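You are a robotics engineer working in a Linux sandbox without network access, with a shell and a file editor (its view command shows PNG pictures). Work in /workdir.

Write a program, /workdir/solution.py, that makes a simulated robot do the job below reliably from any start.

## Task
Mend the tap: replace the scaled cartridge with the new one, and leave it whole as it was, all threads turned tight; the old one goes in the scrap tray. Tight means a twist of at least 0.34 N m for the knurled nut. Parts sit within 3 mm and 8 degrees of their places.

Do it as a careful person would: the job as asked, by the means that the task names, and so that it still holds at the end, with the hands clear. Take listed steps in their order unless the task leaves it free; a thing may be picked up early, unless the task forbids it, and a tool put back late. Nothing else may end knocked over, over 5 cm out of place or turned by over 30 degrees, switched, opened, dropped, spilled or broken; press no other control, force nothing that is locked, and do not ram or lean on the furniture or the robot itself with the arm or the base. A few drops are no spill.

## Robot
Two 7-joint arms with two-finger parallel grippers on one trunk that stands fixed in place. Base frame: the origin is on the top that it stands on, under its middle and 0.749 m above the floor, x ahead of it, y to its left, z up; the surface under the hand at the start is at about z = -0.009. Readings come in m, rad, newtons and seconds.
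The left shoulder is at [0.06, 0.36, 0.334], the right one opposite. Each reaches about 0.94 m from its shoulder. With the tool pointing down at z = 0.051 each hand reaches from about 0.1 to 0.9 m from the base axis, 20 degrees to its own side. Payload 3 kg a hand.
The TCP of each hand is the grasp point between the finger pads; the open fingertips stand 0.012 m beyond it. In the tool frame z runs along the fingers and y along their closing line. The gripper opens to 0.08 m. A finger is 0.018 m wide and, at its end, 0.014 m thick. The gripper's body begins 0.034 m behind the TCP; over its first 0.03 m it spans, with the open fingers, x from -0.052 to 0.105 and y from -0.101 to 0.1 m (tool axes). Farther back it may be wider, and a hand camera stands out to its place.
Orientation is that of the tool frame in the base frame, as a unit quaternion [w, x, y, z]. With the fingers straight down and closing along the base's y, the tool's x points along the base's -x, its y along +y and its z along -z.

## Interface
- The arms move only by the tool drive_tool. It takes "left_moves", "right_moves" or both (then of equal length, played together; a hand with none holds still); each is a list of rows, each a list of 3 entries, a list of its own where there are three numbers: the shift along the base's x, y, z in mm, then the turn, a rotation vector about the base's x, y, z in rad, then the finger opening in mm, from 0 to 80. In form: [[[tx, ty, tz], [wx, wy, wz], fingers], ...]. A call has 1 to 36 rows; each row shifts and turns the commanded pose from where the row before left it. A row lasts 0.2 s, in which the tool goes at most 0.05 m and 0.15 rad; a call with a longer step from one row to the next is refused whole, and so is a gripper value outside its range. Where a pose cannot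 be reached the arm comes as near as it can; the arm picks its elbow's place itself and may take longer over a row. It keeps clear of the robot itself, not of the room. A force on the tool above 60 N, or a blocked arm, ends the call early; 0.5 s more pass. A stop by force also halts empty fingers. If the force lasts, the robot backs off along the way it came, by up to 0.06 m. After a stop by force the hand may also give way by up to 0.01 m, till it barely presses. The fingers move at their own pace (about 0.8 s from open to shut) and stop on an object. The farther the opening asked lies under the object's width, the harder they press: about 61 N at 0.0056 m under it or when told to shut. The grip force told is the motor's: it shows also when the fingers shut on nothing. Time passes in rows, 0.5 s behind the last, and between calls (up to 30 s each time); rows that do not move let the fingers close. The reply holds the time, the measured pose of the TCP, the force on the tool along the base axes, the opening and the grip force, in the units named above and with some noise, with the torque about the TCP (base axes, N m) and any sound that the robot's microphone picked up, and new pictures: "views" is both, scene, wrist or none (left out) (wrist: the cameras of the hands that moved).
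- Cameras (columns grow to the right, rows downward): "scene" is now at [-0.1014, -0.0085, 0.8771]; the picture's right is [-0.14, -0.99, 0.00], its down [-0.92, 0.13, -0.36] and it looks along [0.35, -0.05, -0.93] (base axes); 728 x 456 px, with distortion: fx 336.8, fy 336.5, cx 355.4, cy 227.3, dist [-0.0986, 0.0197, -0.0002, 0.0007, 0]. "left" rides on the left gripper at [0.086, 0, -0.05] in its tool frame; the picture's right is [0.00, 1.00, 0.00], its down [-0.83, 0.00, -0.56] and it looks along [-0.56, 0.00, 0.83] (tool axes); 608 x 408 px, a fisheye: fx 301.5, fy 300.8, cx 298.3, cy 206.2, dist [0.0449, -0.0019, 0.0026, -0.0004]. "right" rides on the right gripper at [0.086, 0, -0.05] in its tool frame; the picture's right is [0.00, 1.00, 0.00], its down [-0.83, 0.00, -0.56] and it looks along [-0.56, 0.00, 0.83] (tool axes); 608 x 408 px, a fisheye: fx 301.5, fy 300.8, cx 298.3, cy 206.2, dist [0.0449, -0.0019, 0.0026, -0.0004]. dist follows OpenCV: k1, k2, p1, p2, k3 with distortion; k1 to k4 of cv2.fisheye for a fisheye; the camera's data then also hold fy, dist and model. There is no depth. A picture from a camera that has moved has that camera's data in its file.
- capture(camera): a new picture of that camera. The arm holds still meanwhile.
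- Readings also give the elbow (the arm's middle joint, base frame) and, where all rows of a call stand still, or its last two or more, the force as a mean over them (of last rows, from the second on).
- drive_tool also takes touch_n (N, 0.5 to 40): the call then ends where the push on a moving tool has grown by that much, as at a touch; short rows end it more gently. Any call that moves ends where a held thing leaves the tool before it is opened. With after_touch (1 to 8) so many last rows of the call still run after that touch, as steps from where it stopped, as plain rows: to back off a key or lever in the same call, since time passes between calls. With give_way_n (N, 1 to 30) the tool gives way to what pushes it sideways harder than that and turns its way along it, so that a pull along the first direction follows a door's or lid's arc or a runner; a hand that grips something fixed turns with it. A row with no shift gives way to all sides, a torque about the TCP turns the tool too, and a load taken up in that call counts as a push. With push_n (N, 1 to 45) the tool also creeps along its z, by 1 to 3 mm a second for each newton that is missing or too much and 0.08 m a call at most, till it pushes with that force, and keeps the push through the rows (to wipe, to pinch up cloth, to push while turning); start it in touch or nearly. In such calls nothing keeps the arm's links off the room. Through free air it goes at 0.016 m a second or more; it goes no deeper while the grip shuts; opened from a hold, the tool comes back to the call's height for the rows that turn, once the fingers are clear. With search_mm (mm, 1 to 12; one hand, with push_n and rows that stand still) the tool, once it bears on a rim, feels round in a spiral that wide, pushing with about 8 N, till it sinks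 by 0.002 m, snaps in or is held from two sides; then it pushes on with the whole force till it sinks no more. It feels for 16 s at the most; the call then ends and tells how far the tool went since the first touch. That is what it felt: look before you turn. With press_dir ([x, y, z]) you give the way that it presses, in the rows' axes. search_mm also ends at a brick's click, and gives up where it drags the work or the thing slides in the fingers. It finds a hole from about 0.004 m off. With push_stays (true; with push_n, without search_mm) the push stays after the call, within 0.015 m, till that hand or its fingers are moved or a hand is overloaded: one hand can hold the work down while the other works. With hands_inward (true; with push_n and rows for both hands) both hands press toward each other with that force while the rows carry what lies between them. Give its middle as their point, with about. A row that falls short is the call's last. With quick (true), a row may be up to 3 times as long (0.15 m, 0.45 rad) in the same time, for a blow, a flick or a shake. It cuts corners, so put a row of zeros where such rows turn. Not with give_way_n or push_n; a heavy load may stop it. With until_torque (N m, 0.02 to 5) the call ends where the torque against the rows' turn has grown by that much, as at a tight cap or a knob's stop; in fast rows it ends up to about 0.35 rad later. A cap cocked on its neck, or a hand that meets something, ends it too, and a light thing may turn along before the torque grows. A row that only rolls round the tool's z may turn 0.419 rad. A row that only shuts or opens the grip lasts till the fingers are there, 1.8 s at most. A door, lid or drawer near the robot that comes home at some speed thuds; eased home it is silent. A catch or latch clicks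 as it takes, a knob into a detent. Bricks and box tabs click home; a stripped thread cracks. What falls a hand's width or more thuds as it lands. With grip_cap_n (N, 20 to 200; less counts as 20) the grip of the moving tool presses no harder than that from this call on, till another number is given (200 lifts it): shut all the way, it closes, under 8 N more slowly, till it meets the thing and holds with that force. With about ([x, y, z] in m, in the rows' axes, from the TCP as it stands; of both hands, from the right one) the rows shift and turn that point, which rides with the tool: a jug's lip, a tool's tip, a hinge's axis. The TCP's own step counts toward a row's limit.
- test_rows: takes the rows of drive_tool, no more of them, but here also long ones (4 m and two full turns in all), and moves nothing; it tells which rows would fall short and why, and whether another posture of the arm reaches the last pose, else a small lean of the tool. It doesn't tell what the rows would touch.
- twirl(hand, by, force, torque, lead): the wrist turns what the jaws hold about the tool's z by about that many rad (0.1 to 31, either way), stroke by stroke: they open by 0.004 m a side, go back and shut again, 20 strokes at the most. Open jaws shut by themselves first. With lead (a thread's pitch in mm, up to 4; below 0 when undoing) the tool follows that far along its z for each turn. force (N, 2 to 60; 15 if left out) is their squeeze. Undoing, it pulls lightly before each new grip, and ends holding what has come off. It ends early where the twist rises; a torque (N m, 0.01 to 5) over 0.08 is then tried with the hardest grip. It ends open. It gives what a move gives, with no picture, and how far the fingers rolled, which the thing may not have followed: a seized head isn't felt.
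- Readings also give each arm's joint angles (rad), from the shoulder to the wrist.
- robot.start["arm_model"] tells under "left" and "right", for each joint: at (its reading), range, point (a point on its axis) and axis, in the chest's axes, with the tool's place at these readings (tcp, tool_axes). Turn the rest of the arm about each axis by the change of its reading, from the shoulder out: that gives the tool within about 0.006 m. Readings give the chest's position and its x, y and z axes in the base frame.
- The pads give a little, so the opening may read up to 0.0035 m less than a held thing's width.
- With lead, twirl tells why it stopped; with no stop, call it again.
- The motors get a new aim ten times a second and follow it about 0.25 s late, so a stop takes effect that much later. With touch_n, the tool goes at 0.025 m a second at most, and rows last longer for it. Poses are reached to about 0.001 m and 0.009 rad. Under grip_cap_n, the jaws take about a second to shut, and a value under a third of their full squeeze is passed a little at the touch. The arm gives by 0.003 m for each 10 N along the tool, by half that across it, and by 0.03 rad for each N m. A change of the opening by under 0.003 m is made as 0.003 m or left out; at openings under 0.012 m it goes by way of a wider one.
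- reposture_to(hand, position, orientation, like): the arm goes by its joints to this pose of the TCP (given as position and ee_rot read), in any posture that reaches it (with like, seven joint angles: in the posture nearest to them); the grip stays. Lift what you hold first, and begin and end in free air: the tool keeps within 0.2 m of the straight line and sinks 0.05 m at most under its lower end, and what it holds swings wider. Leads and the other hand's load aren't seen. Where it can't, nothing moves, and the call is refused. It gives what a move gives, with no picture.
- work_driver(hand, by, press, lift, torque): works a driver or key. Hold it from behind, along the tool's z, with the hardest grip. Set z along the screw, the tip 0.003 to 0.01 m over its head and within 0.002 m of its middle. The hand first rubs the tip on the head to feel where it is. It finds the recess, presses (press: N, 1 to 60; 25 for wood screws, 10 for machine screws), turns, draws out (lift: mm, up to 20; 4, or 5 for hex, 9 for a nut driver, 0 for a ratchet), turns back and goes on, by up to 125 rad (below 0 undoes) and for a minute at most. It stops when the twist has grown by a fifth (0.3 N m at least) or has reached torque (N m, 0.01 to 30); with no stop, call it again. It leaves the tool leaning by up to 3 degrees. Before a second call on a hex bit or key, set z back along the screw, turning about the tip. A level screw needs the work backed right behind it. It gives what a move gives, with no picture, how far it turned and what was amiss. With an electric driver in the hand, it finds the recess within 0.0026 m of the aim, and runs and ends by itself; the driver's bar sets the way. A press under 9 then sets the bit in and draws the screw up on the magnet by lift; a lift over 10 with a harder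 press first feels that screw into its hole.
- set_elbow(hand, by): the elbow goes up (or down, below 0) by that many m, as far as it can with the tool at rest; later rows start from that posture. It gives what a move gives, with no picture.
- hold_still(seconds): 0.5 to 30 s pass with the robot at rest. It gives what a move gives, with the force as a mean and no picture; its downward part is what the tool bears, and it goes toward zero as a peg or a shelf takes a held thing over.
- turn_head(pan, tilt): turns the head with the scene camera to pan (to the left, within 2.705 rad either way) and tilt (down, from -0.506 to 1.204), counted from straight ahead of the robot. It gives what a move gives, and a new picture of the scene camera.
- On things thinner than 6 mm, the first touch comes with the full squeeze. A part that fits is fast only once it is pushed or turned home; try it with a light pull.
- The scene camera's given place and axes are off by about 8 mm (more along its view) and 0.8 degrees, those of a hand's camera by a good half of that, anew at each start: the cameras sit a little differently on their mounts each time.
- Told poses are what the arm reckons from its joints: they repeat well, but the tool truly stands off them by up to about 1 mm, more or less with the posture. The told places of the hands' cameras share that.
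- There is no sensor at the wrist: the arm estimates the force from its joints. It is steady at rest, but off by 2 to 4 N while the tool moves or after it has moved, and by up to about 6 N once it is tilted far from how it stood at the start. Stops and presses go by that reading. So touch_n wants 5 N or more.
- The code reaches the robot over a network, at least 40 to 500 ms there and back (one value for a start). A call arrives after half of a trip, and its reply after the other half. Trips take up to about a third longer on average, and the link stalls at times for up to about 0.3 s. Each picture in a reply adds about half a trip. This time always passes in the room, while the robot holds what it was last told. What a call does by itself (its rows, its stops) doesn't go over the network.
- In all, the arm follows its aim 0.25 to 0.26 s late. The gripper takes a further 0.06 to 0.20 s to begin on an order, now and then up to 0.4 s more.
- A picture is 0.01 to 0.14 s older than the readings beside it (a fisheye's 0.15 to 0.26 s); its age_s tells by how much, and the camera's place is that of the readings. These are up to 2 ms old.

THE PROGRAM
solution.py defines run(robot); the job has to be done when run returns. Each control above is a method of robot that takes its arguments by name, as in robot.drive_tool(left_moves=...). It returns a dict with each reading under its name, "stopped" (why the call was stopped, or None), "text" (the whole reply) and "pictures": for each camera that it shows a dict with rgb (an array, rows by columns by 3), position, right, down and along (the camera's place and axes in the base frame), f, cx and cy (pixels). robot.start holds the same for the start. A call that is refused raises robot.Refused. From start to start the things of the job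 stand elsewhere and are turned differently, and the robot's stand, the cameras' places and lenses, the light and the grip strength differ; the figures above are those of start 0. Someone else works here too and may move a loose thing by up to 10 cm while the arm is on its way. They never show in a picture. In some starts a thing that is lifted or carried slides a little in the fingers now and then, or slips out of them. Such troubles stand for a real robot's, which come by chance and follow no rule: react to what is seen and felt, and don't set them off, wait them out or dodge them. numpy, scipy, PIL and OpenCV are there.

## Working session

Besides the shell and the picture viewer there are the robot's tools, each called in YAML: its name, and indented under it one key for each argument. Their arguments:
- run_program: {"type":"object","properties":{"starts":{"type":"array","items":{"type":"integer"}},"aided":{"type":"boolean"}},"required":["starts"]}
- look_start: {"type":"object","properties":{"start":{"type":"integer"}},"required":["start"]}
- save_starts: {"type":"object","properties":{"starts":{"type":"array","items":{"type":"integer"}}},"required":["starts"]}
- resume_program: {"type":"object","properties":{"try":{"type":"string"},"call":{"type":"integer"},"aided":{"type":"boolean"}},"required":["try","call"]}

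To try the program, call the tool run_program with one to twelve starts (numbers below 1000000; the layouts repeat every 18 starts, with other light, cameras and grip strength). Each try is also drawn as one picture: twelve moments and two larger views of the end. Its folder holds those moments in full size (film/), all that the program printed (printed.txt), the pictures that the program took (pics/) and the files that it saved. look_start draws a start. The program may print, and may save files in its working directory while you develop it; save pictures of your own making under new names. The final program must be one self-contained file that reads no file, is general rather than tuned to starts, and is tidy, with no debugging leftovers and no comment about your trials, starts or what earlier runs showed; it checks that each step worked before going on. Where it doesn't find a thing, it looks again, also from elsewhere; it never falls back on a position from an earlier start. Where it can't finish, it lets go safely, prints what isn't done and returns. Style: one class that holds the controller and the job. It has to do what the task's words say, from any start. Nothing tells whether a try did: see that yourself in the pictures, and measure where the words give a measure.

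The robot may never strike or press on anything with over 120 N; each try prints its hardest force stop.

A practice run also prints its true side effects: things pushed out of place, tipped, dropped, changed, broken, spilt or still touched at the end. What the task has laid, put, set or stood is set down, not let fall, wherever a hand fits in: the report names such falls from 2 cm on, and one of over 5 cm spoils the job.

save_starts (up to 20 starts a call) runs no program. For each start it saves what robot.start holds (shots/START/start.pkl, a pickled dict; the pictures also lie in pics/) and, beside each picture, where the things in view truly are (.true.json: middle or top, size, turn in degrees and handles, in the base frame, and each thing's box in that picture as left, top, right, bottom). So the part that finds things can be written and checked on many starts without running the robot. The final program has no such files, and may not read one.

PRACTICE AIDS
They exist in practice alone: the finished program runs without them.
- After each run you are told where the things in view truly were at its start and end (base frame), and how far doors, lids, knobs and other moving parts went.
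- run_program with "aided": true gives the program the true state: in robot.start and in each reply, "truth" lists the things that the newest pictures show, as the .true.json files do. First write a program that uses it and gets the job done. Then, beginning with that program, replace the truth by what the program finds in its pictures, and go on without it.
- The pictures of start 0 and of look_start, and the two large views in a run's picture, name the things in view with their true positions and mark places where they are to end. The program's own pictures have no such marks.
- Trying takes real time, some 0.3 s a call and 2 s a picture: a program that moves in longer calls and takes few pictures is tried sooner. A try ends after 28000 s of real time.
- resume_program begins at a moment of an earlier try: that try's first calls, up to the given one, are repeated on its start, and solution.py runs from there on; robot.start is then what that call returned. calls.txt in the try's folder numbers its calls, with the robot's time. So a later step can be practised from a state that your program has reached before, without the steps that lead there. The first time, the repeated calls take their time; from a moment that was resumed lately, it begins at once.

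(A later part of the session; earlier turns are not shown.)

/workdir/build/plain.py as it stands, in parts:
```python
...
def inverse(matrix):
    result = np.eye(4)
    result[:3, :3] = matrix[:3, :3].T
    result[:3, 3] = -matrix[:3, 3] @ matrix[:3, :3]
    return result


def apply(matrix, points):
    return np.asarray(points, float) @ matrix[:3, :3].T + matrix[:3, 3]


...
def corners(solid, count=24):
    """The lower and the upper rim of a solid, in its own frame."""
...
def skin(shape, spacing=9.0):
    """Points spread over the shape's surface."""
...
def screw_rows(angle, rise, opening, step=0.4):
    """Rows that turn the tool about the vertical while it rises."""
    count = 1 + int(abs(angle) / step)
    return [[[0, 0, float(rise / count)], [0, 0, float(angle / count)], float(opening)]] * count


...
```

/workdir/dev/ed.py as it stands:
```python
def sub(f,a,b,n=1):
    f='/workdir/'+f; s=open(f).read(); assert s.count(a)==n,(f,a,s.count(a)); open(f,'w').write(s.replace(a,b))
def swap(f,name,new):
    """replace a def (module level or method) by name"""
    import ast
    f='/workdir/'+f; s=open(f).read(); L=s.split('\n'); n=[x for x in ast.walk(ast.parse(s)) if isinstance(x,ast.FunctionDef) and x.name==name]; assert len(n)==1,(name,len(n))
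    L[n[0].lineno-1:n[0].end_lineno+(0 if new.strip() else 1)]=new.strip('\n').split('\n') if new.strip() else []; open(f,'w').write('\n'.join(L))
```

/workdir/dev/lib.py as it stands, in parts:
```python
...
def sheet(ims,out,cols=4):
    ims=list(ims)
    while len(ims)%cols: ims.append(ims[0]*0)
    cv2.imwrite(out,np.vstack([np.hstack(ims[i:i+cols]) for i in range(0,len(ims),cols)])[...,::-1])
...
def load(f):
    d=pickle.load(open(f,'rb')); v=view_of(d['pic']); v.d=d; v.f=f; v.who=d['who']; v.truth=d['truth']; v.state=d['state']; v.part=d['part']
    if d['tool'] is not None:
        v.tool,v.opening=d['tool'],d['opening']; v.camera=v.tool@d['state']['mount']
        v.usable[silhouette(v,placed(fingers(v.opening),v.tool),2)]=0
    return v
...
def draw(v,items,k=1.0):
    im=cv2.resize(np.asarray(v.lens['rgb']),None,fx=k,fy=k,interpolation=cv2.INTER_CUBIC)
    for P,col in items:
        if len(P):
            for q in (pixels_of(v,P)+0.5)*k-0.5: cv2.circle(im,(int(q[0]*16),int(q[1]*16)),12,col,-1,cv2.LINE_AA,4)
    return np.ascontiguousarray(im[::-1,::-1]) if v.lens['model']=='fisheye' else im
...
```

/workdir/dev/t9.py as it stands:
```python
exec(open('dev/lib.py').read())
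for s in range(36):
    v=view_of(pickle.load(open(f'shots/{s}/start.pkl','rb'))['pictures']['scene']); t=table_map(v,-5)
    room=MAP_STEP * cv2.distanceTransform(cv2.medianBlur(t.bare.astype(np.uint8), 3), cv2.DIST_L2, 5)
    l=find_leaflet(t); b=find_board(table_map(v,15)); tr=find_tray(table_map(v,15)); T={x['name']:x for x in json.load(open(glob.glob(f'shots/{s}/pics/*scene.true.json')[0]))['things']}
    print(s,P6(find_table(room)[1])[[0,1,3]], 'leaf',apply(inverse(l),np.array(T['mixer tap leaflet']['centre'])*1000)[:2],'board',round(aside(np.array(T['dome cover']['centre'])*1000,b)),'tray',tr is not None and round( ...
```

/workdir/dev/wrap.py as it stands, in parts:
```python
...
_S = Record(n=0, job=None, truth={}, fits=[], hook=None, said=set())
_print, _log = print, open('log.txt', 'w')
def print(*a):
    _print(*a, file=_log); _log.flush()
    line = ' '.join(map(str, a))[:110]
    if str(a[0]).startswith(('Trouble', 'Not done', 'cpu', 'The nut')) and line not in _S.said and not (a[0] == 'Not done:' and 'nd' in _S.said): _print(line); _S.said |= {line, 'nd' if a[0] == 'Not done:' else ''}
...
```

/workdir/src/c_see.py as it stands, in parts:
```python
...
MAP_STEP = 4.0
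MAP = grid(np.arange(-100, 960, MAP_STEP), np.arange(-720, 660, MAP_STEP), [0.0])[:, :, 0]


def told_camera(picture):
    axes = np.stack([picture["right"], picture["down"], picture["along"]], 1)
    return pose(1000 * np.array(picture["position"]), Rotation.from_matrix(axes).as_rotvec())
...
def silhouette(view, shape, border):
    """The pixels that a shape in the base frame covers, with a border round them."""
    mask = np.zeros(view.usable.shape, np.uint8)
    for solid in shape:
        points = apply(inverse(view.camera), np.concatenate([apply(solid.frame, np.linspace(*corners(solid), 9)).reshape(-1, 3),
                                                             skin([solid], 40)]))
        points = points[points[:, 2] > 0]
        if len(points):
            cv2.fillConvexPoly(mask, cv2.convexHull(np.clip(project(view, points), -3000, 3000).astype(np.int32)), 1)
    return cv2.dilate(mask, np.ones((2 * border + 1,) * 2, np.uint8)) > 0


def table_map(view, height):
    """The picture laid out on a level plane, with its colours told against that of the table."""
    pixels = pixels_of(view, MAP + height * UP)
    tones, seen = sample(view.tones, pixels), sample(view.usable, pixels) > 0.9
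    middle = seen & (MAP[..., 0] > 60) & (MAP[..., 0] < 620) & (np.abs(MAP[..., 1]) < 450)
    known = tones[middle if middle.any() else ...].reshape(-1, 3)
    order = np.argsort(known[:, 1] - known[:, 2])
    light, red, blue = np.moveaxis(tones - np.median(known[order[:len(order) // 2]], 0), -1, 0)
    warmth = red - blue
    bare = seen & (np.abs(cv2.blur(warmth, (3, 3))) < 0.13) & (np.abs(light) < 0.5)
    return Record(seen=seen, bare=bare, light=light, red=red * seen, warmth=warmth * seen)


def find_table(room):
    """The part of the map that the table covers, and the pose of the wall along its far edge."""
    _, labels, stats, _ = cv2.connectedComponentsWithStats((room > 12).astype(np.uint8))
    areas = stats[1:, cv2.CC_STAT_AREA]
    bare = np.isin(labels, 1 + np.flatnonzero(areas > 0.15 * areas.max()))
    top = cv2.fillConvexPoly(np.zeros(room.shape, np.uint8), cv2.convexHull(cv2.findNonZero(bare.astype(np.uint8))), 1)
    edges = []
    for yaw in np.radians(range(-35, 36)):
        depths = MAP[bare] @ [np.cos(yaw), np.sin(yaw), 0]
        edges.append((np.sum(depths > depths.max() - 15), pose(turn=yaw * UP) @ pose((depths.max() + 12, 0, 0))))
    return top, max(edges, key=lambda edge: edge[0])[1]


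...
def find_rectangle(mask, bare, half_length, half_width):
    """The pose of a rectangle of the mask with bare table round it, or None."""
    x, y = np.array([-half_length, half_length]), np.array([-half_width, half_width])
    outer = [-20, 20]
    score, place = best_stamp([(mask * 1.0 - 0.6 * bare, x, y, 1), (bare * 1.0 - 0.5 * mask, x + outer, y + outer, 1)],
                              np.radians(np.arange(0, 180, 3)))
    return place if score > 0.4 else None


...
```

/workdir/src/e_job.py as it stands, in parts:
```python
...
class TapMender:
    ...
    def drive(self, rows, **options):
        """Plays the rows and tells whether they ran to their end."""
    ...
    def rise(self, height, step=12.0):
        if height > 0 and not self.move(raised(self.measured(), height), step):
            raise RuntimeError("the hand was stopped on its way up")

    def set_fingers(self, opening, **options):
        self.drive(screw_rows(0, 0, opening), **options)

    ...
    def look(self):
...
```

```bash
cd /workdir && cat > /tmp/e.py <<'EOF'
exec(open('/workdir/dev/ed.py').read())
f='src/c_see.py'
sub(f,'''[0.0])[:, :, 0]


def told''','''[0.0])[:, :, 0]
WORK_AREA = (MAP[..., 0] > 40) & (MAP[..., 0] < 680) & (np.abs(MAP[..., 1]) < 520)


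def told''')
sub(f,'''    middle = seen & (MAP[..., 0] > 60) & (MAP[..., 0] < 620) & (np.abs(MAP[..., 1]) < 450)
''','''    middle = seen & WORK_AREA
''')
sub(f,'''    outer = [-20, 20]
''','''    mask, outer = mask & WORK_AREA, [-20, 20]
''')
sub(f,'''        points = apply(inverse(view.camera), np.concatenate([apply(solid.frame, np.linspace(*corners(solid), 9)).reshape(-1, 3),
                                                             skin([solid], 40)]))
''','''        rims = apply(solid.frame, np.linspace(*corners(solid), 9)).reshape(-1, 3)
        points = apply(inverse(view.camera), np.r_[rims, skin([solid], 40)])
''')
sub(f,'''    areas = stats[1:, cv2.CC_STAT_AREA]
''','''    areas = stats[1:, cv2.CC_STAT_AREA]
    if not len(areas):
        raise RuntimeError("the table is not to be seen")
''')
EOF
python3 /tmp/e.py; sed -i "s/'tray',tr is/'tray',np.array(T['scrap']['top'])*1000,tr is/" dev/t9.py; python3 dev/t9.py
```

```text
0 [719.99  62.99   5.  ] leaf [100.16 -13.6 ] board 7 tray [ 284. -260.   -5.] 16
1 [ 749.02 -118.63   -9.  ] leaf [107.97 -18.58] board 22 tray [ 203. -190.   -5.] 19
2 [769.26 121.84   9.  ] leaf [89.97 21.24] board 21 tray [ 221. -162.   -2.] 18
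3 [ 726.56 -208.34  -16.  ] leaf [101.36   9.3 ] board 15 tray [ 159. -180.    2.] 5
4 [774.12 122.61   9.  ] leaf [105.94   5.07] board 20 tray [170. -88.  -4.] 4
5 [791.91  27.65   2.  ] leaf [89.16  9.8 ] board 29 tray [ 265. -113.    1.] 3
6 [795.1   69.56   5.  ] leaf [ 81.5  -18.62] board 8 tray [ 359. -157.    3.] 16
7 [785.69 -13.71  -1.  ] leaf [90.6   1.29] board 12 tray [ 167. -110.   -6.] 5
8 [ 739.04 -184.26  -14.  ] leaf [89.75 -7.64] board 14 tray [  87. -159.    0.] 1
9 [772.52  40.49   3.  ] leaf [103.93  -9.77] board 13 tray [ 233. -179.   -1.] 9
10 [778.86 137.33  10.  ] leaf [103.55  20.7 ] board 27 tray [ 250. -212.    0.] 8
11 [782.58  41.01   3.  ] leaf [79.99 -1.79] board 16 tray [ 209. -193.    1.] 11
12 [763.9  -40.03  -3.  ] leaf [108.82  -4.87] board 21 tray [ 295. -147.   -1.] 17
13 [790.82 -41.45  -3.  ] leaf [ 84.92 -26.66] board 22 tray [ 272. -143.   -1.] 12
14 [ 786.72 -124.6    -9.  ] leaf [97.74  0.67] board 31 tray [ 298. -189.    3.] 11
15 [765.44 -80.45  -6.  ] leaf [101.59 -19.49] board 27 tray [ 249. -196.    3.] 16
16 [ 771.63 -136.06  -10.  ] leaf [90.49  6.27] board 28 tray [ 258. -282.   -2.] 8
17 [ 758.52 -120.14   -9.  ] leaf [86.98 -2.04] board 3 tray [  93. -150.    3.] 7
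18 [696.16  60.91   5.  ] leaf [116.35  15.96] board 24 tray [ 284. -260.   -5.] 18
19 [ 746.09 -118.17   -9.  ] leaf [108.25 -14.59] board 17 tray [ 203. -190.   -5.] 19
20 [784.35  96.31   7.  ] leaf [ 82.27 -14.23] board 15 tray [ 221. -162.   -2.] 18
21 [ 734.82 -196.9   -15.  ] leaf [97.52  8.2 ] board 6 tray [ 159. -180.    2.] 6
22 [765.06 121.17   9.  ] leaf [113.9   14.54] board 29 tray [170. -87.  -4.] 13
23 [802.35  42.05   3.  ] leaf [81.47 12.01] board 23 tray [ 265. -113.    1.] 13
24 [780.73  68.3    5.  ] leaf [96.36  7.97] board 13 tray [ 359. -157.    3.] 3
25 [778.37 -40.79  -3.  ] leaf [97.24 23.7 ] board 28 tray [ 167. -110.   -6.] 14
26 [ 764.43 -204.83  -15.  ] leaf [69.8  -7.58] board 17 tray [  87. -159.    0.] 21
27 [787.34  55.06   4.  ] leaf [95.26 -5.68] board 7 tray [ 233. -179.   -1.] 8
28 [788.75 139.08  10.  ] leaf [ 96.28 -12.47] board 31 tray [ 250. -212.    0.] 8
29 [793.9   41.61   3.  ] leaf [75.88 -4.3 ] board 11 tray [ 209. -193.    1.] 11
30 [798.44 -13.94  -1.  ] leaf [78.52  2.28] board 5 tray [ 295. -147.   -1.] 14
31 [747.76 -52.29  -4.  ] leaf [108.2    5.62] board 26 tray [ 272. -143.   -1.] 26
32 [ 786.26 -152.83  -11.  ] leaf [84.48 -8.02] board 19 tray [ 298. -189.    3.] 14
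33 [808.9  -85.02  -6.  ] leaf [68.41 -2.15] board 9 tray [ 249. -196.    3.] 24
34 [ 756.11 -133.32  -10.  ] leaf [102.95 -19.12] board 34 tray [ 258. -282.   -2.] 18
35 [ 756.62 -119.84   -9.  ] leaf [98.97 -2.46] board 14 tray [  93. -150.    3.] 2
```

```bash
cd /workdir && sed -i 's/WORK_AREA = (MAP\[..., 0\] > 40)/WORK_AREA = (MAP[..., 0] > 0)/' src/c_see.py && python3 dev/t9.py | awk '{print $NF}' | tr '\n' ' ' && python3 dev/t9.py | grep -o 'board [0-9]*' | tr '\n' ' ' && ./mk
```

```text
16 19 18 5 4 3 16 5 1 9 8 11 17 12 11 16 8 7 18 19 18 6 13 13 3 14 21 8 8 11 14 26 14 24 18 5 board 7 board 22 board 21 board 15 board 20 board 29 board 8 board 12 board 14 board 13 board 27 board 16 board 21 board 22 board 31 board 27 board 28 board 18 board 24 board 17 board 15 board 6 board 29 board 23 board 13 board 28 board 17 board 7 board 31 board 11 board 5 board 26 board 19 board 9 board 34 board 14 1379 build/plain.py
```

run_program:
  starts: [6,0]
  aided: true

```text
start 6: the program ran to its end; ended at 591 s after 506 calls; force stops 0; side effects: mt lever on the floor; picture: runs/025_start6/film.png
truly, at the start (base frame, m): new cartridge middle [0.105, 0.221, 0.037], turned -12.0 degrees; tap lever middle [0.247, 0.014, 0.153], turned -85.0 degrees; dome cover middle [0.244, 0.048, 0.113], turned -85.0 degrees; scrap top [0.359, -0.157, 0.003], turned -101.0 degrees; mixer tap leaflet middle [0.531, -0.01, 0.138], turned -84.0 degrees; scrap tray middle [0.359, -0.157, 0.013], turned -101.0 degrees
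truly, at the end (base frame, m): new cartridge middle [0.105, 0.221, 0.037], turned -12.0 degrees; scald stop ring middle [0.244, 0.048, 0.125], turned -85.0 degrees; dome cover middle [0.244, 0.048, 0.113], turned -85.0 degrees; scaled cartridge middle [0.244, 0.048, 0.119], turned -85.0 degrees; scrap top [0.359, -0.157, 0.003], turned -101.0 degrees; scrap tray middle [0.359, -0.157, 0.013], turned -101.0 degrees
Trouble: the lever is not where it was let go
Trouble: the hand can't get at the lever
Not done: take the lever off
cpu 210 s, pictures 30

start 0: the program ran to its end; ended at 655 s after 328 calls; force stops 0; side effects: none; picture: runs/025_start0/film.png
truly, at the start (base frame, m): new cartridge middle [0.149, 0.172, 0.029], turned -23.0 degrees; tap lever middle [0.199, 0.005, 0.146], turned -85.0 degrees; dome cover middle [0.195, 0.039, 0.106], turned -85.0 degrees; scrap top [0.284, -0.26, -0.005], turned -102.0 degrees; mixer tap leaflet middle [0.381, 0.116, 0.132], turned -81.0 degrees
truly, at the end (base frame, m): new cartridge middle [0.195, 0.039, 0.111], turned 96.0 degrees; tap lever middle [0.199, 0.005, 0.146], turned -84.0 degrees; dome cover middle [0.195, 0.039, 0.106], turned -84.0 degrees; scaled cartridge middle [0.282, -0.26, 0.033], turned -40.0 degrees; scrap top [0.284, -0.26, -0.005], turned -102.0 degrees; mixer tap leaflet middle [0.381, 0.116, 0.132], turned -81.0 degrees; scrap tray middle [0.284, -0.26, 0.005], turned -102.0 degrees
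Trouble: things stand otherwise than thought where the old cartridge was to go
The nut bears 1.05 N m
cpu 36 s, pictures 51
```

View /workdir/runs/025_start6/film.png

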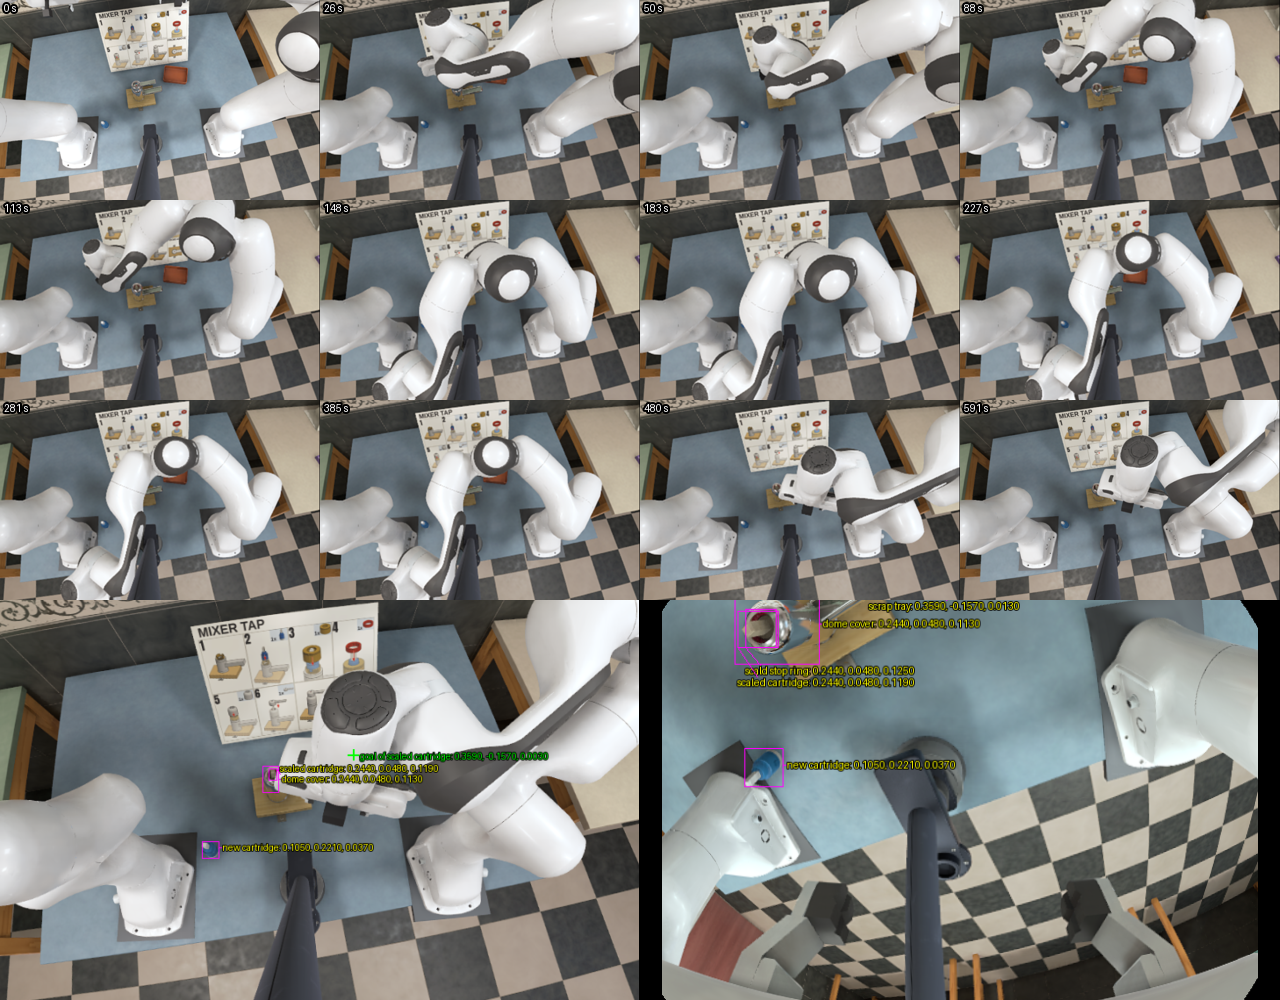

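```bash
cd /workdir && grep -v '^   test' runs/025_start6/log.txt | cut -c1-220 | sed -n 20,110p
```

```text
  34.3 survey>measure_whole_tap>views_of_tap>look [244.4, 47.7, 217.9] h127.8 l0.4 F[0.2, 0.4, 0.4] Tz0.04 w80.1 
   CAL mount [-0.67 -0.66 -3.18] [-0.13 -0.07  0.61] site [244.09  48.45  -0.85 -84.86] scale 0.9922 support 0.66
  38.3 survey>measure_whole_tap>views_of_tap>travel [244.2, 48.7, 217.4] h-168.6 l0.2 F[0.0, 0.1, 0.5] Tz0.17 w80.1 ([0.878, -0.124, 0.271, 2.536, 0.054, 0.726, -2.234], [])
  39.5 survey>measure_whole_tap>views_of_tap>look [244.3, 48.6, 217.5] h-168.9 l0.2 F[0.1, 0.0, 0.5] Tz0.18 w80.1 
   CAL mount [-0.73 -1.2  -3.21] [-0.09  0.12  0.46] site [244.04  48.39  -0.83 -84.57] scale 0.9913 support 0.66
   fit v1 ? 0.75 [256.1, 57.9, -0.8, -84.8, 0.0] 
   match v1 ? 0.71 [356.0, -156.0, -0.8, 78.0, 0.0]
   match v1 ? 0.72 [351.0, -156.0, -0.8, 78.0, 0.0]
   match v1 new cartridge 0.45 [109.0, 225.0, -0.8, -58.8, 0.0]
   match v1 new cartridge 0.45 [109.0, 225.0, -0.8, -58.8, 0.0]
   fit v1 new cartridge 0.56 [107.5, 224.7, -0.9, -60.2, 0.0] ('TRUE', [0.105, 0.221, 0.037], -0.001, -12.0, 0)
   match v1 new cartridge 0.30 [689.5, -598.5, -0.8, 52.9, 0.0]
   match v1 new cartridge 0.31 [681.5, -606.5, -0.8, 52.9, 0.0]
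   fit v1 new cartridge 0.27 [682.6, -604.4, -0.8, 53.4, 0.0] ('TRUE', [0.105, 0.221, 0.037], -0.001, -12.0, 0)
   match v1 new cartridge 0.22 [-71.0, -48.0, -0.8, -41.6, 0.0]
   match v1 new cartridge 0.15 [-71.0, -48.0, -0.8, -41.6, 0.0]
   fit v1 new cartridge 0.34 [-70.3, -48.2, -0.8, -39.1, 0.0] ('TRUE', [0.105, 0.221, 0.037], -0.001, -12.0, 0)
   match v1 new cartridge 0.17 [-65.0, -113.0, -0.8, -41.6, 0.0]
   match v1 new cartridge 0.14 [-65.0, -113.0, -0.8, -41.6, 0.0]
   fit v1 new cartridge 0.19 [-64.2, -112.3, -0.8, -44.4, 0.0] ('TRUE', [0.105, 0.221, 0.037], -0.001, -12.0, 0)
Done: find and measure the tap
  47.2 pick>approach>go_above>travel [244.4, 49.0, 216.7] h95.2 l0.3 F[0.2, 0.2, -0.2] Tz0.18 w66.0 ([0.749, -0.124, 0.403, 2.532, 0.07, 0.73, -0.564], [])
  48.3 pick>approach>look [244.3, 49.0, 216.8] h95.4 l0.3 F[0.2, 0.2, -0.2] Tz0.18 w66.0 
   match v6 lever 0.57 [244.0, 48.4, 138.2, -84.6, 0.0]
   fit v6 lever 0.57 [244.0, 48.5, 138.0, -84.1, 0.2] ('TRUE', [0.247, 0.014, 0.153], 0.134, -85.0, 3)
   match v6 lever 0.50 [244.0, 46.4, 142.6, -84.6, 0.0]
   fit v6 lever 0.61 [244.0, 46.2, 140.2, -84.8, 2.0] ('TRUE', [0.247, 0.014, 0.153], 0.134, -85.0, 3)
  49.9 pick>move [244.7, 48.4, 207.7] h95.9 l0.3 F[-0.2, -0.2, 0.5] Tz0.11 w66.0 
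  54.7 pick>lower>move [244.6, 48.3, 152.0] h95.9 l0.3 F[0.0, -0.9, 0.6] Tz0.07 w66.0 
  56.8 pick>set_fingers [244.4, 48.2, 152.0] h95.9 l0.1 F[0.7, -1.3, 0.4] Tz0.11 w41.8 
   grip force 33.6
  57.9 pick>look [244.4, 48.2, 152.0] h95.9 l0.1 F[0.7, -1.3, 0.3] Tz0.11 w41.8 
  60.1 pick>rise>move [244.1, 48.2, 167.6] h95.9 l0.2 F[0.4, -0.3, -3.0] Tz0.05 w41.8 
  61.5 lift_clear>rise>move [243.9, 47.9, 190.4] h95.9 l0.2 F[-0.1, -1.0, -3.3] Tz0.09 w41.8 
  65.9 set_down>carry_over>travel [316.8, 192.8, 72.5] h140.0 l0.3 F[0.2, 0.0, -0.3] Tz0.06 w41.8 ([0.824, 0.606, 0.312, 1.97, -0.305, 0.616, -1.107], [])
  67.1 set_down>carry_over>look [316.9, 192.5, 72.8] h139.9 l0.3 F[0.2, 0.2, -0.7] Tz0.10 w41.8 
   match v8 lever 0.55 [316.3, 192.4, 59.3, -40.1, 0.3]
   fit v8 lever 0.48 [316.2, 192.5, 59.3, -40.0, 0.3] ('TRUE', [0.342, 0.171, 0.076], 0.059, -41.0, 0)
   match v8 lever 0.54 [316.3, 192.4, 59.7, -40.1, 0.3]
   fit v8 lever 0.48 [316.1, 192.5, 59.4, -40.0, 0.3] ('TRUE', [0.342, 0.171, 0.076], 0.059, -41.0, 0)
   match v8 lever 0.60 [316.4, 192.3, 59.8, -40.1, 3.0]
   fit v8 lever 0.51 [316.7, 192.2, 60.0, -40.2, 2.7] ('TRUE', [0.342, 0.171, 0.076], 0.059, -41.0, 0)
   GRIP lever moved [-0. -0.  0.] turned [-0.  0. -0.]
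  69.3 set_down>travel [316.7, 192.0, 62.9] h140.0 l0.4 F[-0.6, -0.1, -1.6] Tz0.10 w41.8 ([0.827, 0.625, 0.305, 1.967, -0.314, 0.6, -1.101], [])
  72.7 set_down>lower>move [316.5, 192.5, 27.2] h140.0 l0.3 F[0.6, 0.1, -1.0] Tz0.13 w41.8 
  76.5 set_down>lower>move [316.7, 191.5, 13.0] h140.0 l0.5 F[0.8, 0.2, -1.5] Tz0.07 w41.8 ['stopped in row 14 : the force on the tool changed by as much as was asked']
  82.5 set_down>leave>let_go>set_fingers [316.8, 191.6, 12.8] h140.0 l0.4 F[0.9, 0.2, -0.2] Tz0.09 w41.8 
  83.9 set_down>leave>rise>move [316.9, 191.4, 26.1] h139.9 l0.5 F[0.2, -0.5, -3.1] Tz0.04 w41.8 
  85.1 set_down>leave>look [316.6, 191.5, 25.8] h139.9 l0.5 F[0.3, -0.5, -3.0] Tz0.04 w41.8 
   match v9 lever 0.30 [313.3, 188.6, -0.8, -40.0, 0.0]
   match v9 lever 0.33 [315.1, 186.8, -0.8, -40.0, 0.0]
   fit v9 lever 0.26 [314.7, 186.8, -1.0, -39.9, 0.0] ('TRUE', [0.342, 0.169, 0.029], 0.011, -41.0, 1)
  87.6 set_down>leave>rise>move [316.5, 191.9, 74.2] h139.9 l0.5 F[0.7, -0.2, -2.6] Tz-0.01 w42.0 
  88.8 set_down>leave>look [316.5, 192.0, 74.1] h139.9 l0.5 F[0.8, -0.2, -2.5] Tz-0.02 w42.0 
   match v10 lever 0.23 [327.2, 206.2, -0.8, -47.6, 0.0]
   match v10 lever 0.18 [327.2, 206.2, -0.8, -47.6, 0.0]
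   fit v10 lever 0.16 [326.5, 206.1, -0.8, -47.1, 0.0] ('TRUE', [0.341, 0.17, 0.077], 0.059, -41.0, 1)
Trouble: the lever is not where it was let go
  90.6 pick>approach>look [316.5, 192.0, 74.1] h139.9 l0.5 F[0.7, -0.2, -2.6] Tz-0.01 w42.0 
   match v11 lever 0.24 [327.2, 206.2, -0.8, -47.6, 0.0]
   match v11 lever 0.18 [327.2, 206.2, -0.8, -47.6, 0.0]
   fit v11 lever 0.17 [327.5, 205.7, -0.8, -47.7, 0.0] ('TRUE', [0.341, 0.17, 0.077], 0.059, -41.0, 1)
   match v11 lever 0.53 [-44.0, 130.0, -0.8, -40.0, 0.0]
   match v11 lever 0.47 [-44.0, 135.3, -0.8, -40.0, 0.0]
   fit v11 lever 0.29 [-38.8, 137.2, -1.0, -47.4, 0.0] ('TRUE', [0.341, 0.17, 0.077], 0.059, -41.0, 1)
   match v11 lever 0.33 [214.0, 218.3, -0.8, 37.3, 0.0]
   match v11 lever 0.36 [210.8, 218.3, -0.8, 37.3, 0.0]
   fit v11 lever 0.36 [208.6, 219.6, -0.8, 35.3, 0.0] ('TRUE', [0.341, 0.17, 0.077], 0.059, -41.0, 1)
   match v11 lever 0.54 [-126.0, 167.8, -0.8, -99.2, 0.0]
   match v11 lever 0.56 [-130.0, 167.8, -0.8, -99.2, 0.0]
   fit v11 lever 0.39 [-128.5, 172.6, -0.9, -96.5, 0.0] ('TRUE', [0.341, 0.17, 0.077], 0.059, -41.0, 1)
   match v11 lever 0.34 [235.3, 290.9, -0.8, -107.8, 0.0]
   match v11 lever 0.32 [231.3, 294.9, -0.8, -107.8, 0.0]
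   fit v11 lever 0.29 [230.9, 295.8, -0.8, -106.0, 0.0] ('TRUE', [0.341, 0.17, 0.077], 0.059, -41.0, 1)
   match v11 lever 0.23 [335.1, 132.7, -0.8, -176.5, 0.0]
   match v11 lever 0.15 [327.1, 129.7, -0.8, -176.5, 0.0]
   fit v11 lever 0.18 [326.1, 130.2, -0.8, -175.4, 0.0] ('TRUE', [0.341, 0.17, 0.077], 0.059, -41.0, 1)
 132.9 pick>approach>go_above>travel [-114.0, 167.6, 140.0] h-73.6 l19.0 F[0.3, 0.3, -1.8] Tz0.00 w66.0 ([1.028, 0.73, 0.97, 1.885, -0.581, 1.239, -2.721], [])
 134.6 pick>approach>go_above>travel [-129.4, 173.0, 78.7] h-66.5 l20.0 F[-0.4, 0.6, -1.2] Tz0.10 w66.0 ([1.122, 0.885, 0.909, 1.812, -0.714, 1.227, -2.759], [])
 135.8 pick>approach>look [-129.0, 173.0, 79.0] h-66.5 l19.9 F[0.2, 0.6, -1.3] Tz0.07 w66.0 
   match v12 lever 0.39 [-127.4, 157.7, -0.8, -62.1, 0.0]
   match v12 lever 0.42 [-125.1, 150.8, -0.8, -62.1, 0.0]
   fit v12 lever 0.38 [-124.8, 150.8, -0.8, -62.7, 0.0] ('TRUE', [-0.132, 0.208, 0.071], 0.036, 113.0, 20)
 186.0 pick>approach>go_above>travel [-124.3, 150.8, 79.2] h-62.5 l19.9 F[-0.1, 1.5, -1.6] Tz-0.11 w66.0 ([0.956, 1.016, 1.112, 1.888, -0.929, 1.328, -2.683], [])
 187.2 pick>approach>look [-124.3, 150.7, 78.4] h-62.5 l19.9 F[0.3, 1.2, -1.4] Tz-0.03 w66.0 
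   match v13 lever 0.37 [-137.3, 137.1, -0.8, -78.9, 0.0]
   match v13 lever 0.36 [-136.2, 129.1, -0.8, -78.9, 0.0]
   fit v13 lever 0.43 [-137.2, 127.2, -0.7, -78.1, 0.0] ('TRUE', [-0.129, 0.185, 0.07], 0.035, 117.0, 21)
 226.9 pick>approach>go_above>travel [-137.7, 127.6, 79.9] h-78.0 l20.2 F[1.7, 1.2, -0.7] Tz-0.12 w66.0 ([0.831, 1.204, 1.272, 1.941, -1.042, 1.41, -2.332], [])
 228.0 pick>approach>look [-137.7, 127.6, 79.9] h-78.0 l20.2 F[1.0, 0.5, -0.8] Tz-0.06 w66.0 
   match v14 lever 0.34 [-147.5, 131.8, -0.8, -85.7, 0.0]
```

```bash
cd /workdir && sed -n 25,48p runs/025_start6/calls.txt | cut -c1-260; cat > /tmp/a.py <<'EOF'
exec(open('dev/lib.py').read())
ims=[]
for n in (7,8,9,10,12,13):
    v=load(f'runs/025_start6/v{n:03d}.pkl'); im=draw(v,[]); ims.append(im); t=v.truth.get('tap lever'); print(n,v.opening,t and apply(inverse(v.tool),np.array(t['centre'])*1000),t)
sheet(ims,'/tmp/a.png',3)
EOF
python3 /tmp/a.py
```

```text
25 62.1 s test_rows
26 65.9 s drive_tool
27 67.1 s drive_tool
28 68.0 s test_rows
29 69.3 s drive_tool
30 72.7 s drive_tool
31 76.5 s drive_tool
32 82.5 s drive_tool
33 83.9 s drive_tool
34 85.1 s drive_tool
35 87.6 s drive_tool
36 88.8 s drive_tool
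37 90.6 s drive_tool
38 93.0 s test_rows
39 93.7 s test_rows
40 94.3 s test_rows
41 95.3 s test_rows
42 96.2 s test_rows
43 96.8 s test_rows
44 97.4 s test_rows
45 98.4 s test_rows
46 99.2 s test_rows
47 99.9 s test_rows
48 100.5 s test_rows
7 41.8 [34.29  0.92 -0.93] {'name': 'tap lever', 'centre': [0.247, 0.014, 0.153], 'size': [0.109, 0.042, 0.034], 'yaw': -85.0, 'tilt': 3, 'foot_top_z': [0.134, 0.173]}
8 41.8 [33.05  0.3  -3.21] {'name': 'tap lever', 'centre': [0.342, 0.171, 0.076], 'size': [0.109, 0.042, 0.034], 'yaw': -41.0, 'tilt': 0, 'foot_top_z': [0.059, 0.094]}
9 41.8 [33.9   0.85 -3.46] {'name': 'tap lever', 'centre': [0.342, 0.169, 0.029], 'size': [0.109, 0.042, 0.034], 'yaw': -41.0, 'tilt': 1, 'foot_top_z': [0.011, 0.047]}
10 42.0 [32.89  1.04 -3.17] {'name': 'tap lever', 'centre': [0.341, 0.17, 0.077], 'size': [0.109, 0.042, 0.034], 'yaw': -41.0, 'tilt': 1, 'foot_top_z': [0.059, 0.095]}
12 66.0 [34.02 11.22 -3.85] {'name': 'tap lever', 'centre': [-0.132, 0.208, 0.071], 'size': [0.109, 0.042, 0.034], 'yaw': 113.0, 'tilt': 20, 'foot_top_z': [0.036, 0.105]}
13 66.0 [33.52 11.62 -3.24] {'name': 'tap lever', 'centre': [-0.129, 0.185, 0.07], 'size': [0.109, 0.042, 0.034], 'yaw': 117.0, 'tilt': 21, 'foot_top_z': [0.035, 0.105]}
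```

View /tmp/a.png

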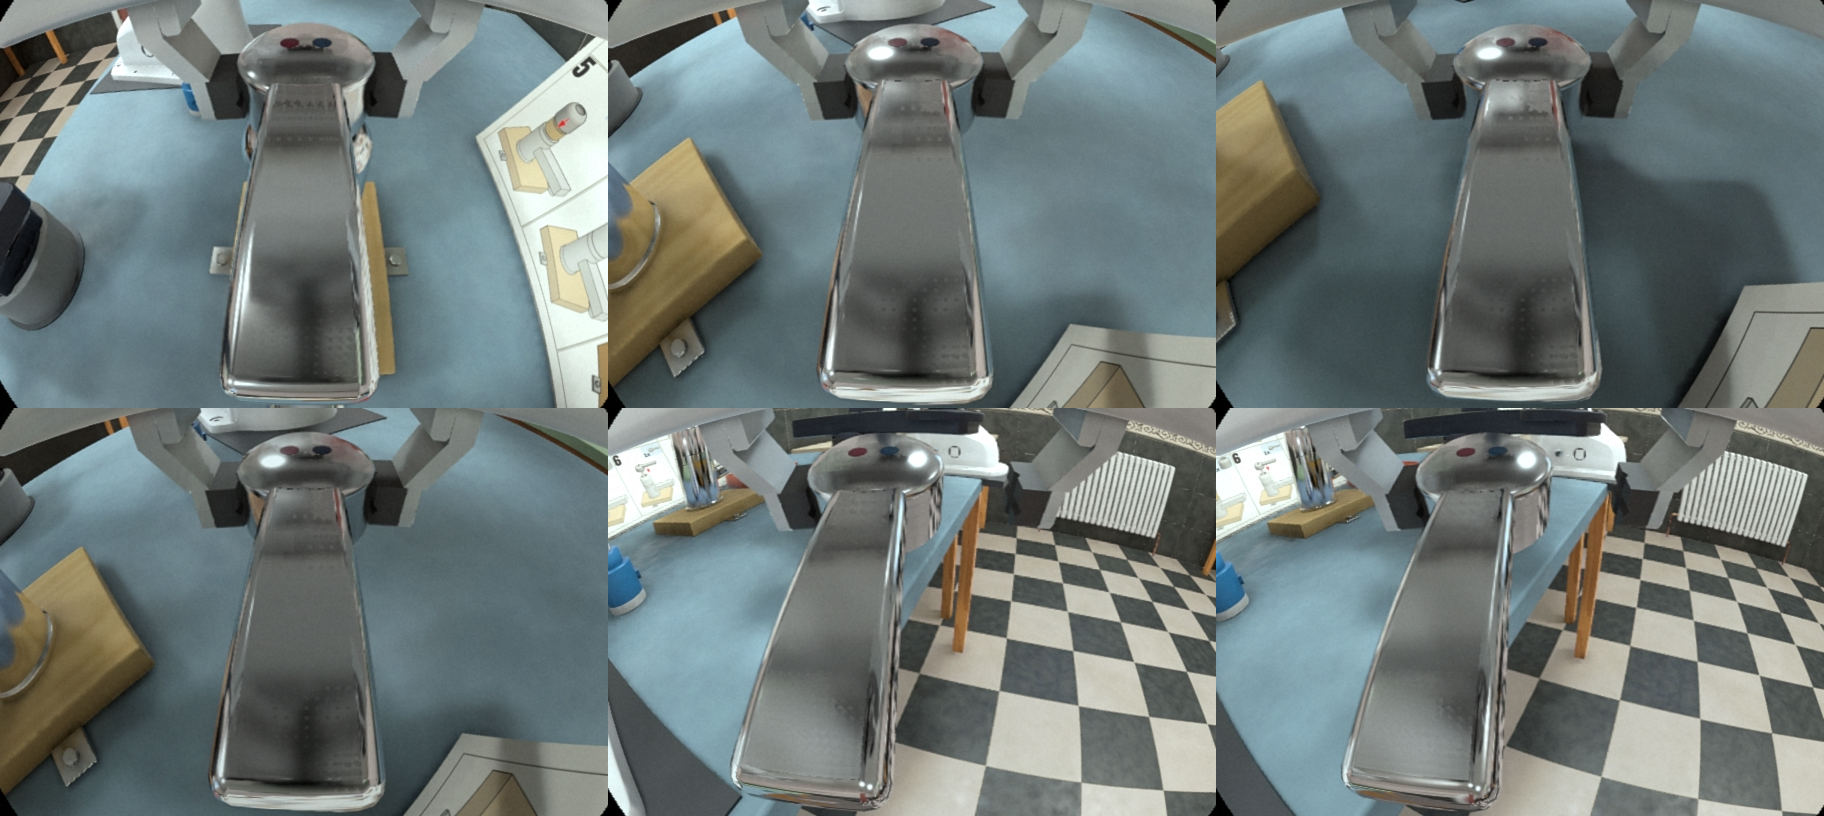

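```bash
cd /workdir && cat > /tmp/h.py <<'EOF'
def hook(j):
    def say(t): r=j.reading; _print(t, r['clock'], 'w',r['right_gripper_width'],'gf',r['right_gripper_force'],'F',r['right_force'],'z',r['right_position'], r['stopped'])
    j.opening=0; say('start')
    j.set_fingers(66); say('open'); _print(j.reading['text'])
    j.set_fingers(80); say('open80')
    j.set_fingers(0); say('shut')
    j.set_fingers(66); say('open')
    j.drive(screw_rows(0,0,66)*5,push_n=15,press_dir=[0,0,-1]); say('push15')
    j.drive(screw_rows(0,0,66)*5,push_n=30,press_dir=[0,0,-1]); say('push30')
    j.rise(30); say('rise'); j.look()
    _print(_S.truth.get('tap lever'))
_S.hook=hook
EOF
./mk /tmp/h.py
```

```text
1379 build/plain.py
```

resume_program:
  try: "025_start6"
  call: 31
  aided: true

```text
start 6: the program ran to its end; ended at 104 s after 8 calls; force stops 0; side effects: none; picture: runs/026_start6/film.png
truly, at the start (base frame, m): new cartridge middle [0.105, 0.221, 0.037], turned -12.0 degrees; tap lever middle [0.247, 0.014, 0.153], turned -85.0 degrees; dome cover middle [0.244, 0.048, 0.113], turned -85.0 degrees; scrap top [0.359, -0.157, 0.003], turned -101.0 degrees; mixer tap leaflet middle [0.531, -0.01, 0.138], turned -84.0 degrees; scrap tray middle [0.359, -0.157, 0.013], turned -101.0 degrees
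truly, at the end (base frame, m): new cartridge middle [0.105, 0.221, 0.037], turned -12.0 degrees; scald stop ring middle [0.244, 0.048, 0.125], turned -85.0 degrees; tap lever middle [0.332, 0.163, 0.016], turned -65.0 degrees; dome cover middle [0.244, 0.048, 0.113], turned -85.0 degrees; scaled cartridge middle [0.244, 0.048, 0.119], turned -85.0 degrees; scrap top [0.359, -0.157, 0.003], turned -101.0 degrees; mixer tap leaflet middle [0.531, -0.01, 0.138], turned -84.0 degrees; scrap tray middle [0.359, -0.157, 0.013], turned -101.0 degrees
start 76.5 w 0.0418 gf 34.0 F [0.8, 0.2, -1.5] z [0.3169, 0.1916, 0.0127] stopped in row 14 (right hand): the force on the tool changed by as much as was asked; the commanded pose now lies on the row's line, as far along as the tool got
open 82.5 w 0.0418 gf 0.1 F [0.9, 0.3, -0.1] z [0.317, 0.1917, 0.0125] None
clock: 82.5
left_position: [0.0197, 0.8197, 0.4503]
left_ee_rot: [-0.001, 0.718, -0.697, 0.0]
left_force: [-0.9, -1.8, -0.5]
left_mean force: [-0.92, -1.72, -0.6]
left_wrist_torque: [0.26, -0.18, -0.03]
left_gripper_width: 0.0801
left_gripper_force: 0.1
left_joint angles: [-0.785, -0.445, -0.724, 2.096, -0.291, 1.395, 0.194]
left_elbow: [-0.0349, 0.342, 0.646]
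right_position: [0.317, 0.1917, 0.0125]
right_ee_rot: [-0.001, 0.94, -0.342, -0.003]
right_force: [0.9, 0.3, -0.1]
right_mean force: [0.84, 0.29, -0.27]
right_wrist_torque: [-0.09, -0.01, 0.08]
right_gripper_width: 0.0418
right_gripper_force: 0.1
right_joint angles: [0.85, 0.735, 0.271, 1.937, -0.356, 0.515, -1.075]
right_elbow: [0.222, -0.1419, 0.515]
right joints allow a turn about the tool's z of: [3.84, -2.967]
chest position: [0.0, 0.0, 0.3338]
chest axes: [[1.0, 0.0, 0.0], [0.0, 1.0, 0.0], [0.0, 0.0, 1.0]]
head pan, tilt: [-0.079, 1.201]
open80 88.5 w 0.042 gf 0.0 F [0.8, 0.0, 0.5] z [0.317, 0.1917, 0.0125] None
shut 90.4 w 0.042 gf 33.8 F [0.9, 0.2, 0.5] z [0.317, 0.1917, 0.0125] None
open 96.4 w 0.042 gf 0.1 F [0.8, 0.2, 0.5] z [0.317, 0.1917, 0.0125] None
push15 98.4 w 0.042 gf 0.1 F [0.4, -1.0, 12.8] z [0.3178, 0.1937, 0.0125] None
push30 100.4 w 0.0605 gf 0.0 F [-8.0, -15.5, 37.8] z [0.318, 0.1949, 0.0109] None
rise 102.0 w 0.066 gf 0.0 F [0.3, -1.3, -1.3] z [0.317, 0.1918, 0.0271] None
{'name': 'tap lever', 'centre': [0.332, 0.163, 0.016], 'size': [0.109, 0.042, 0.034], 'yaw': -65.0, 'tilt': 0, 'foot_top_z': [-0.001, 0.033]}
cpu 0 s, pictures 1
```

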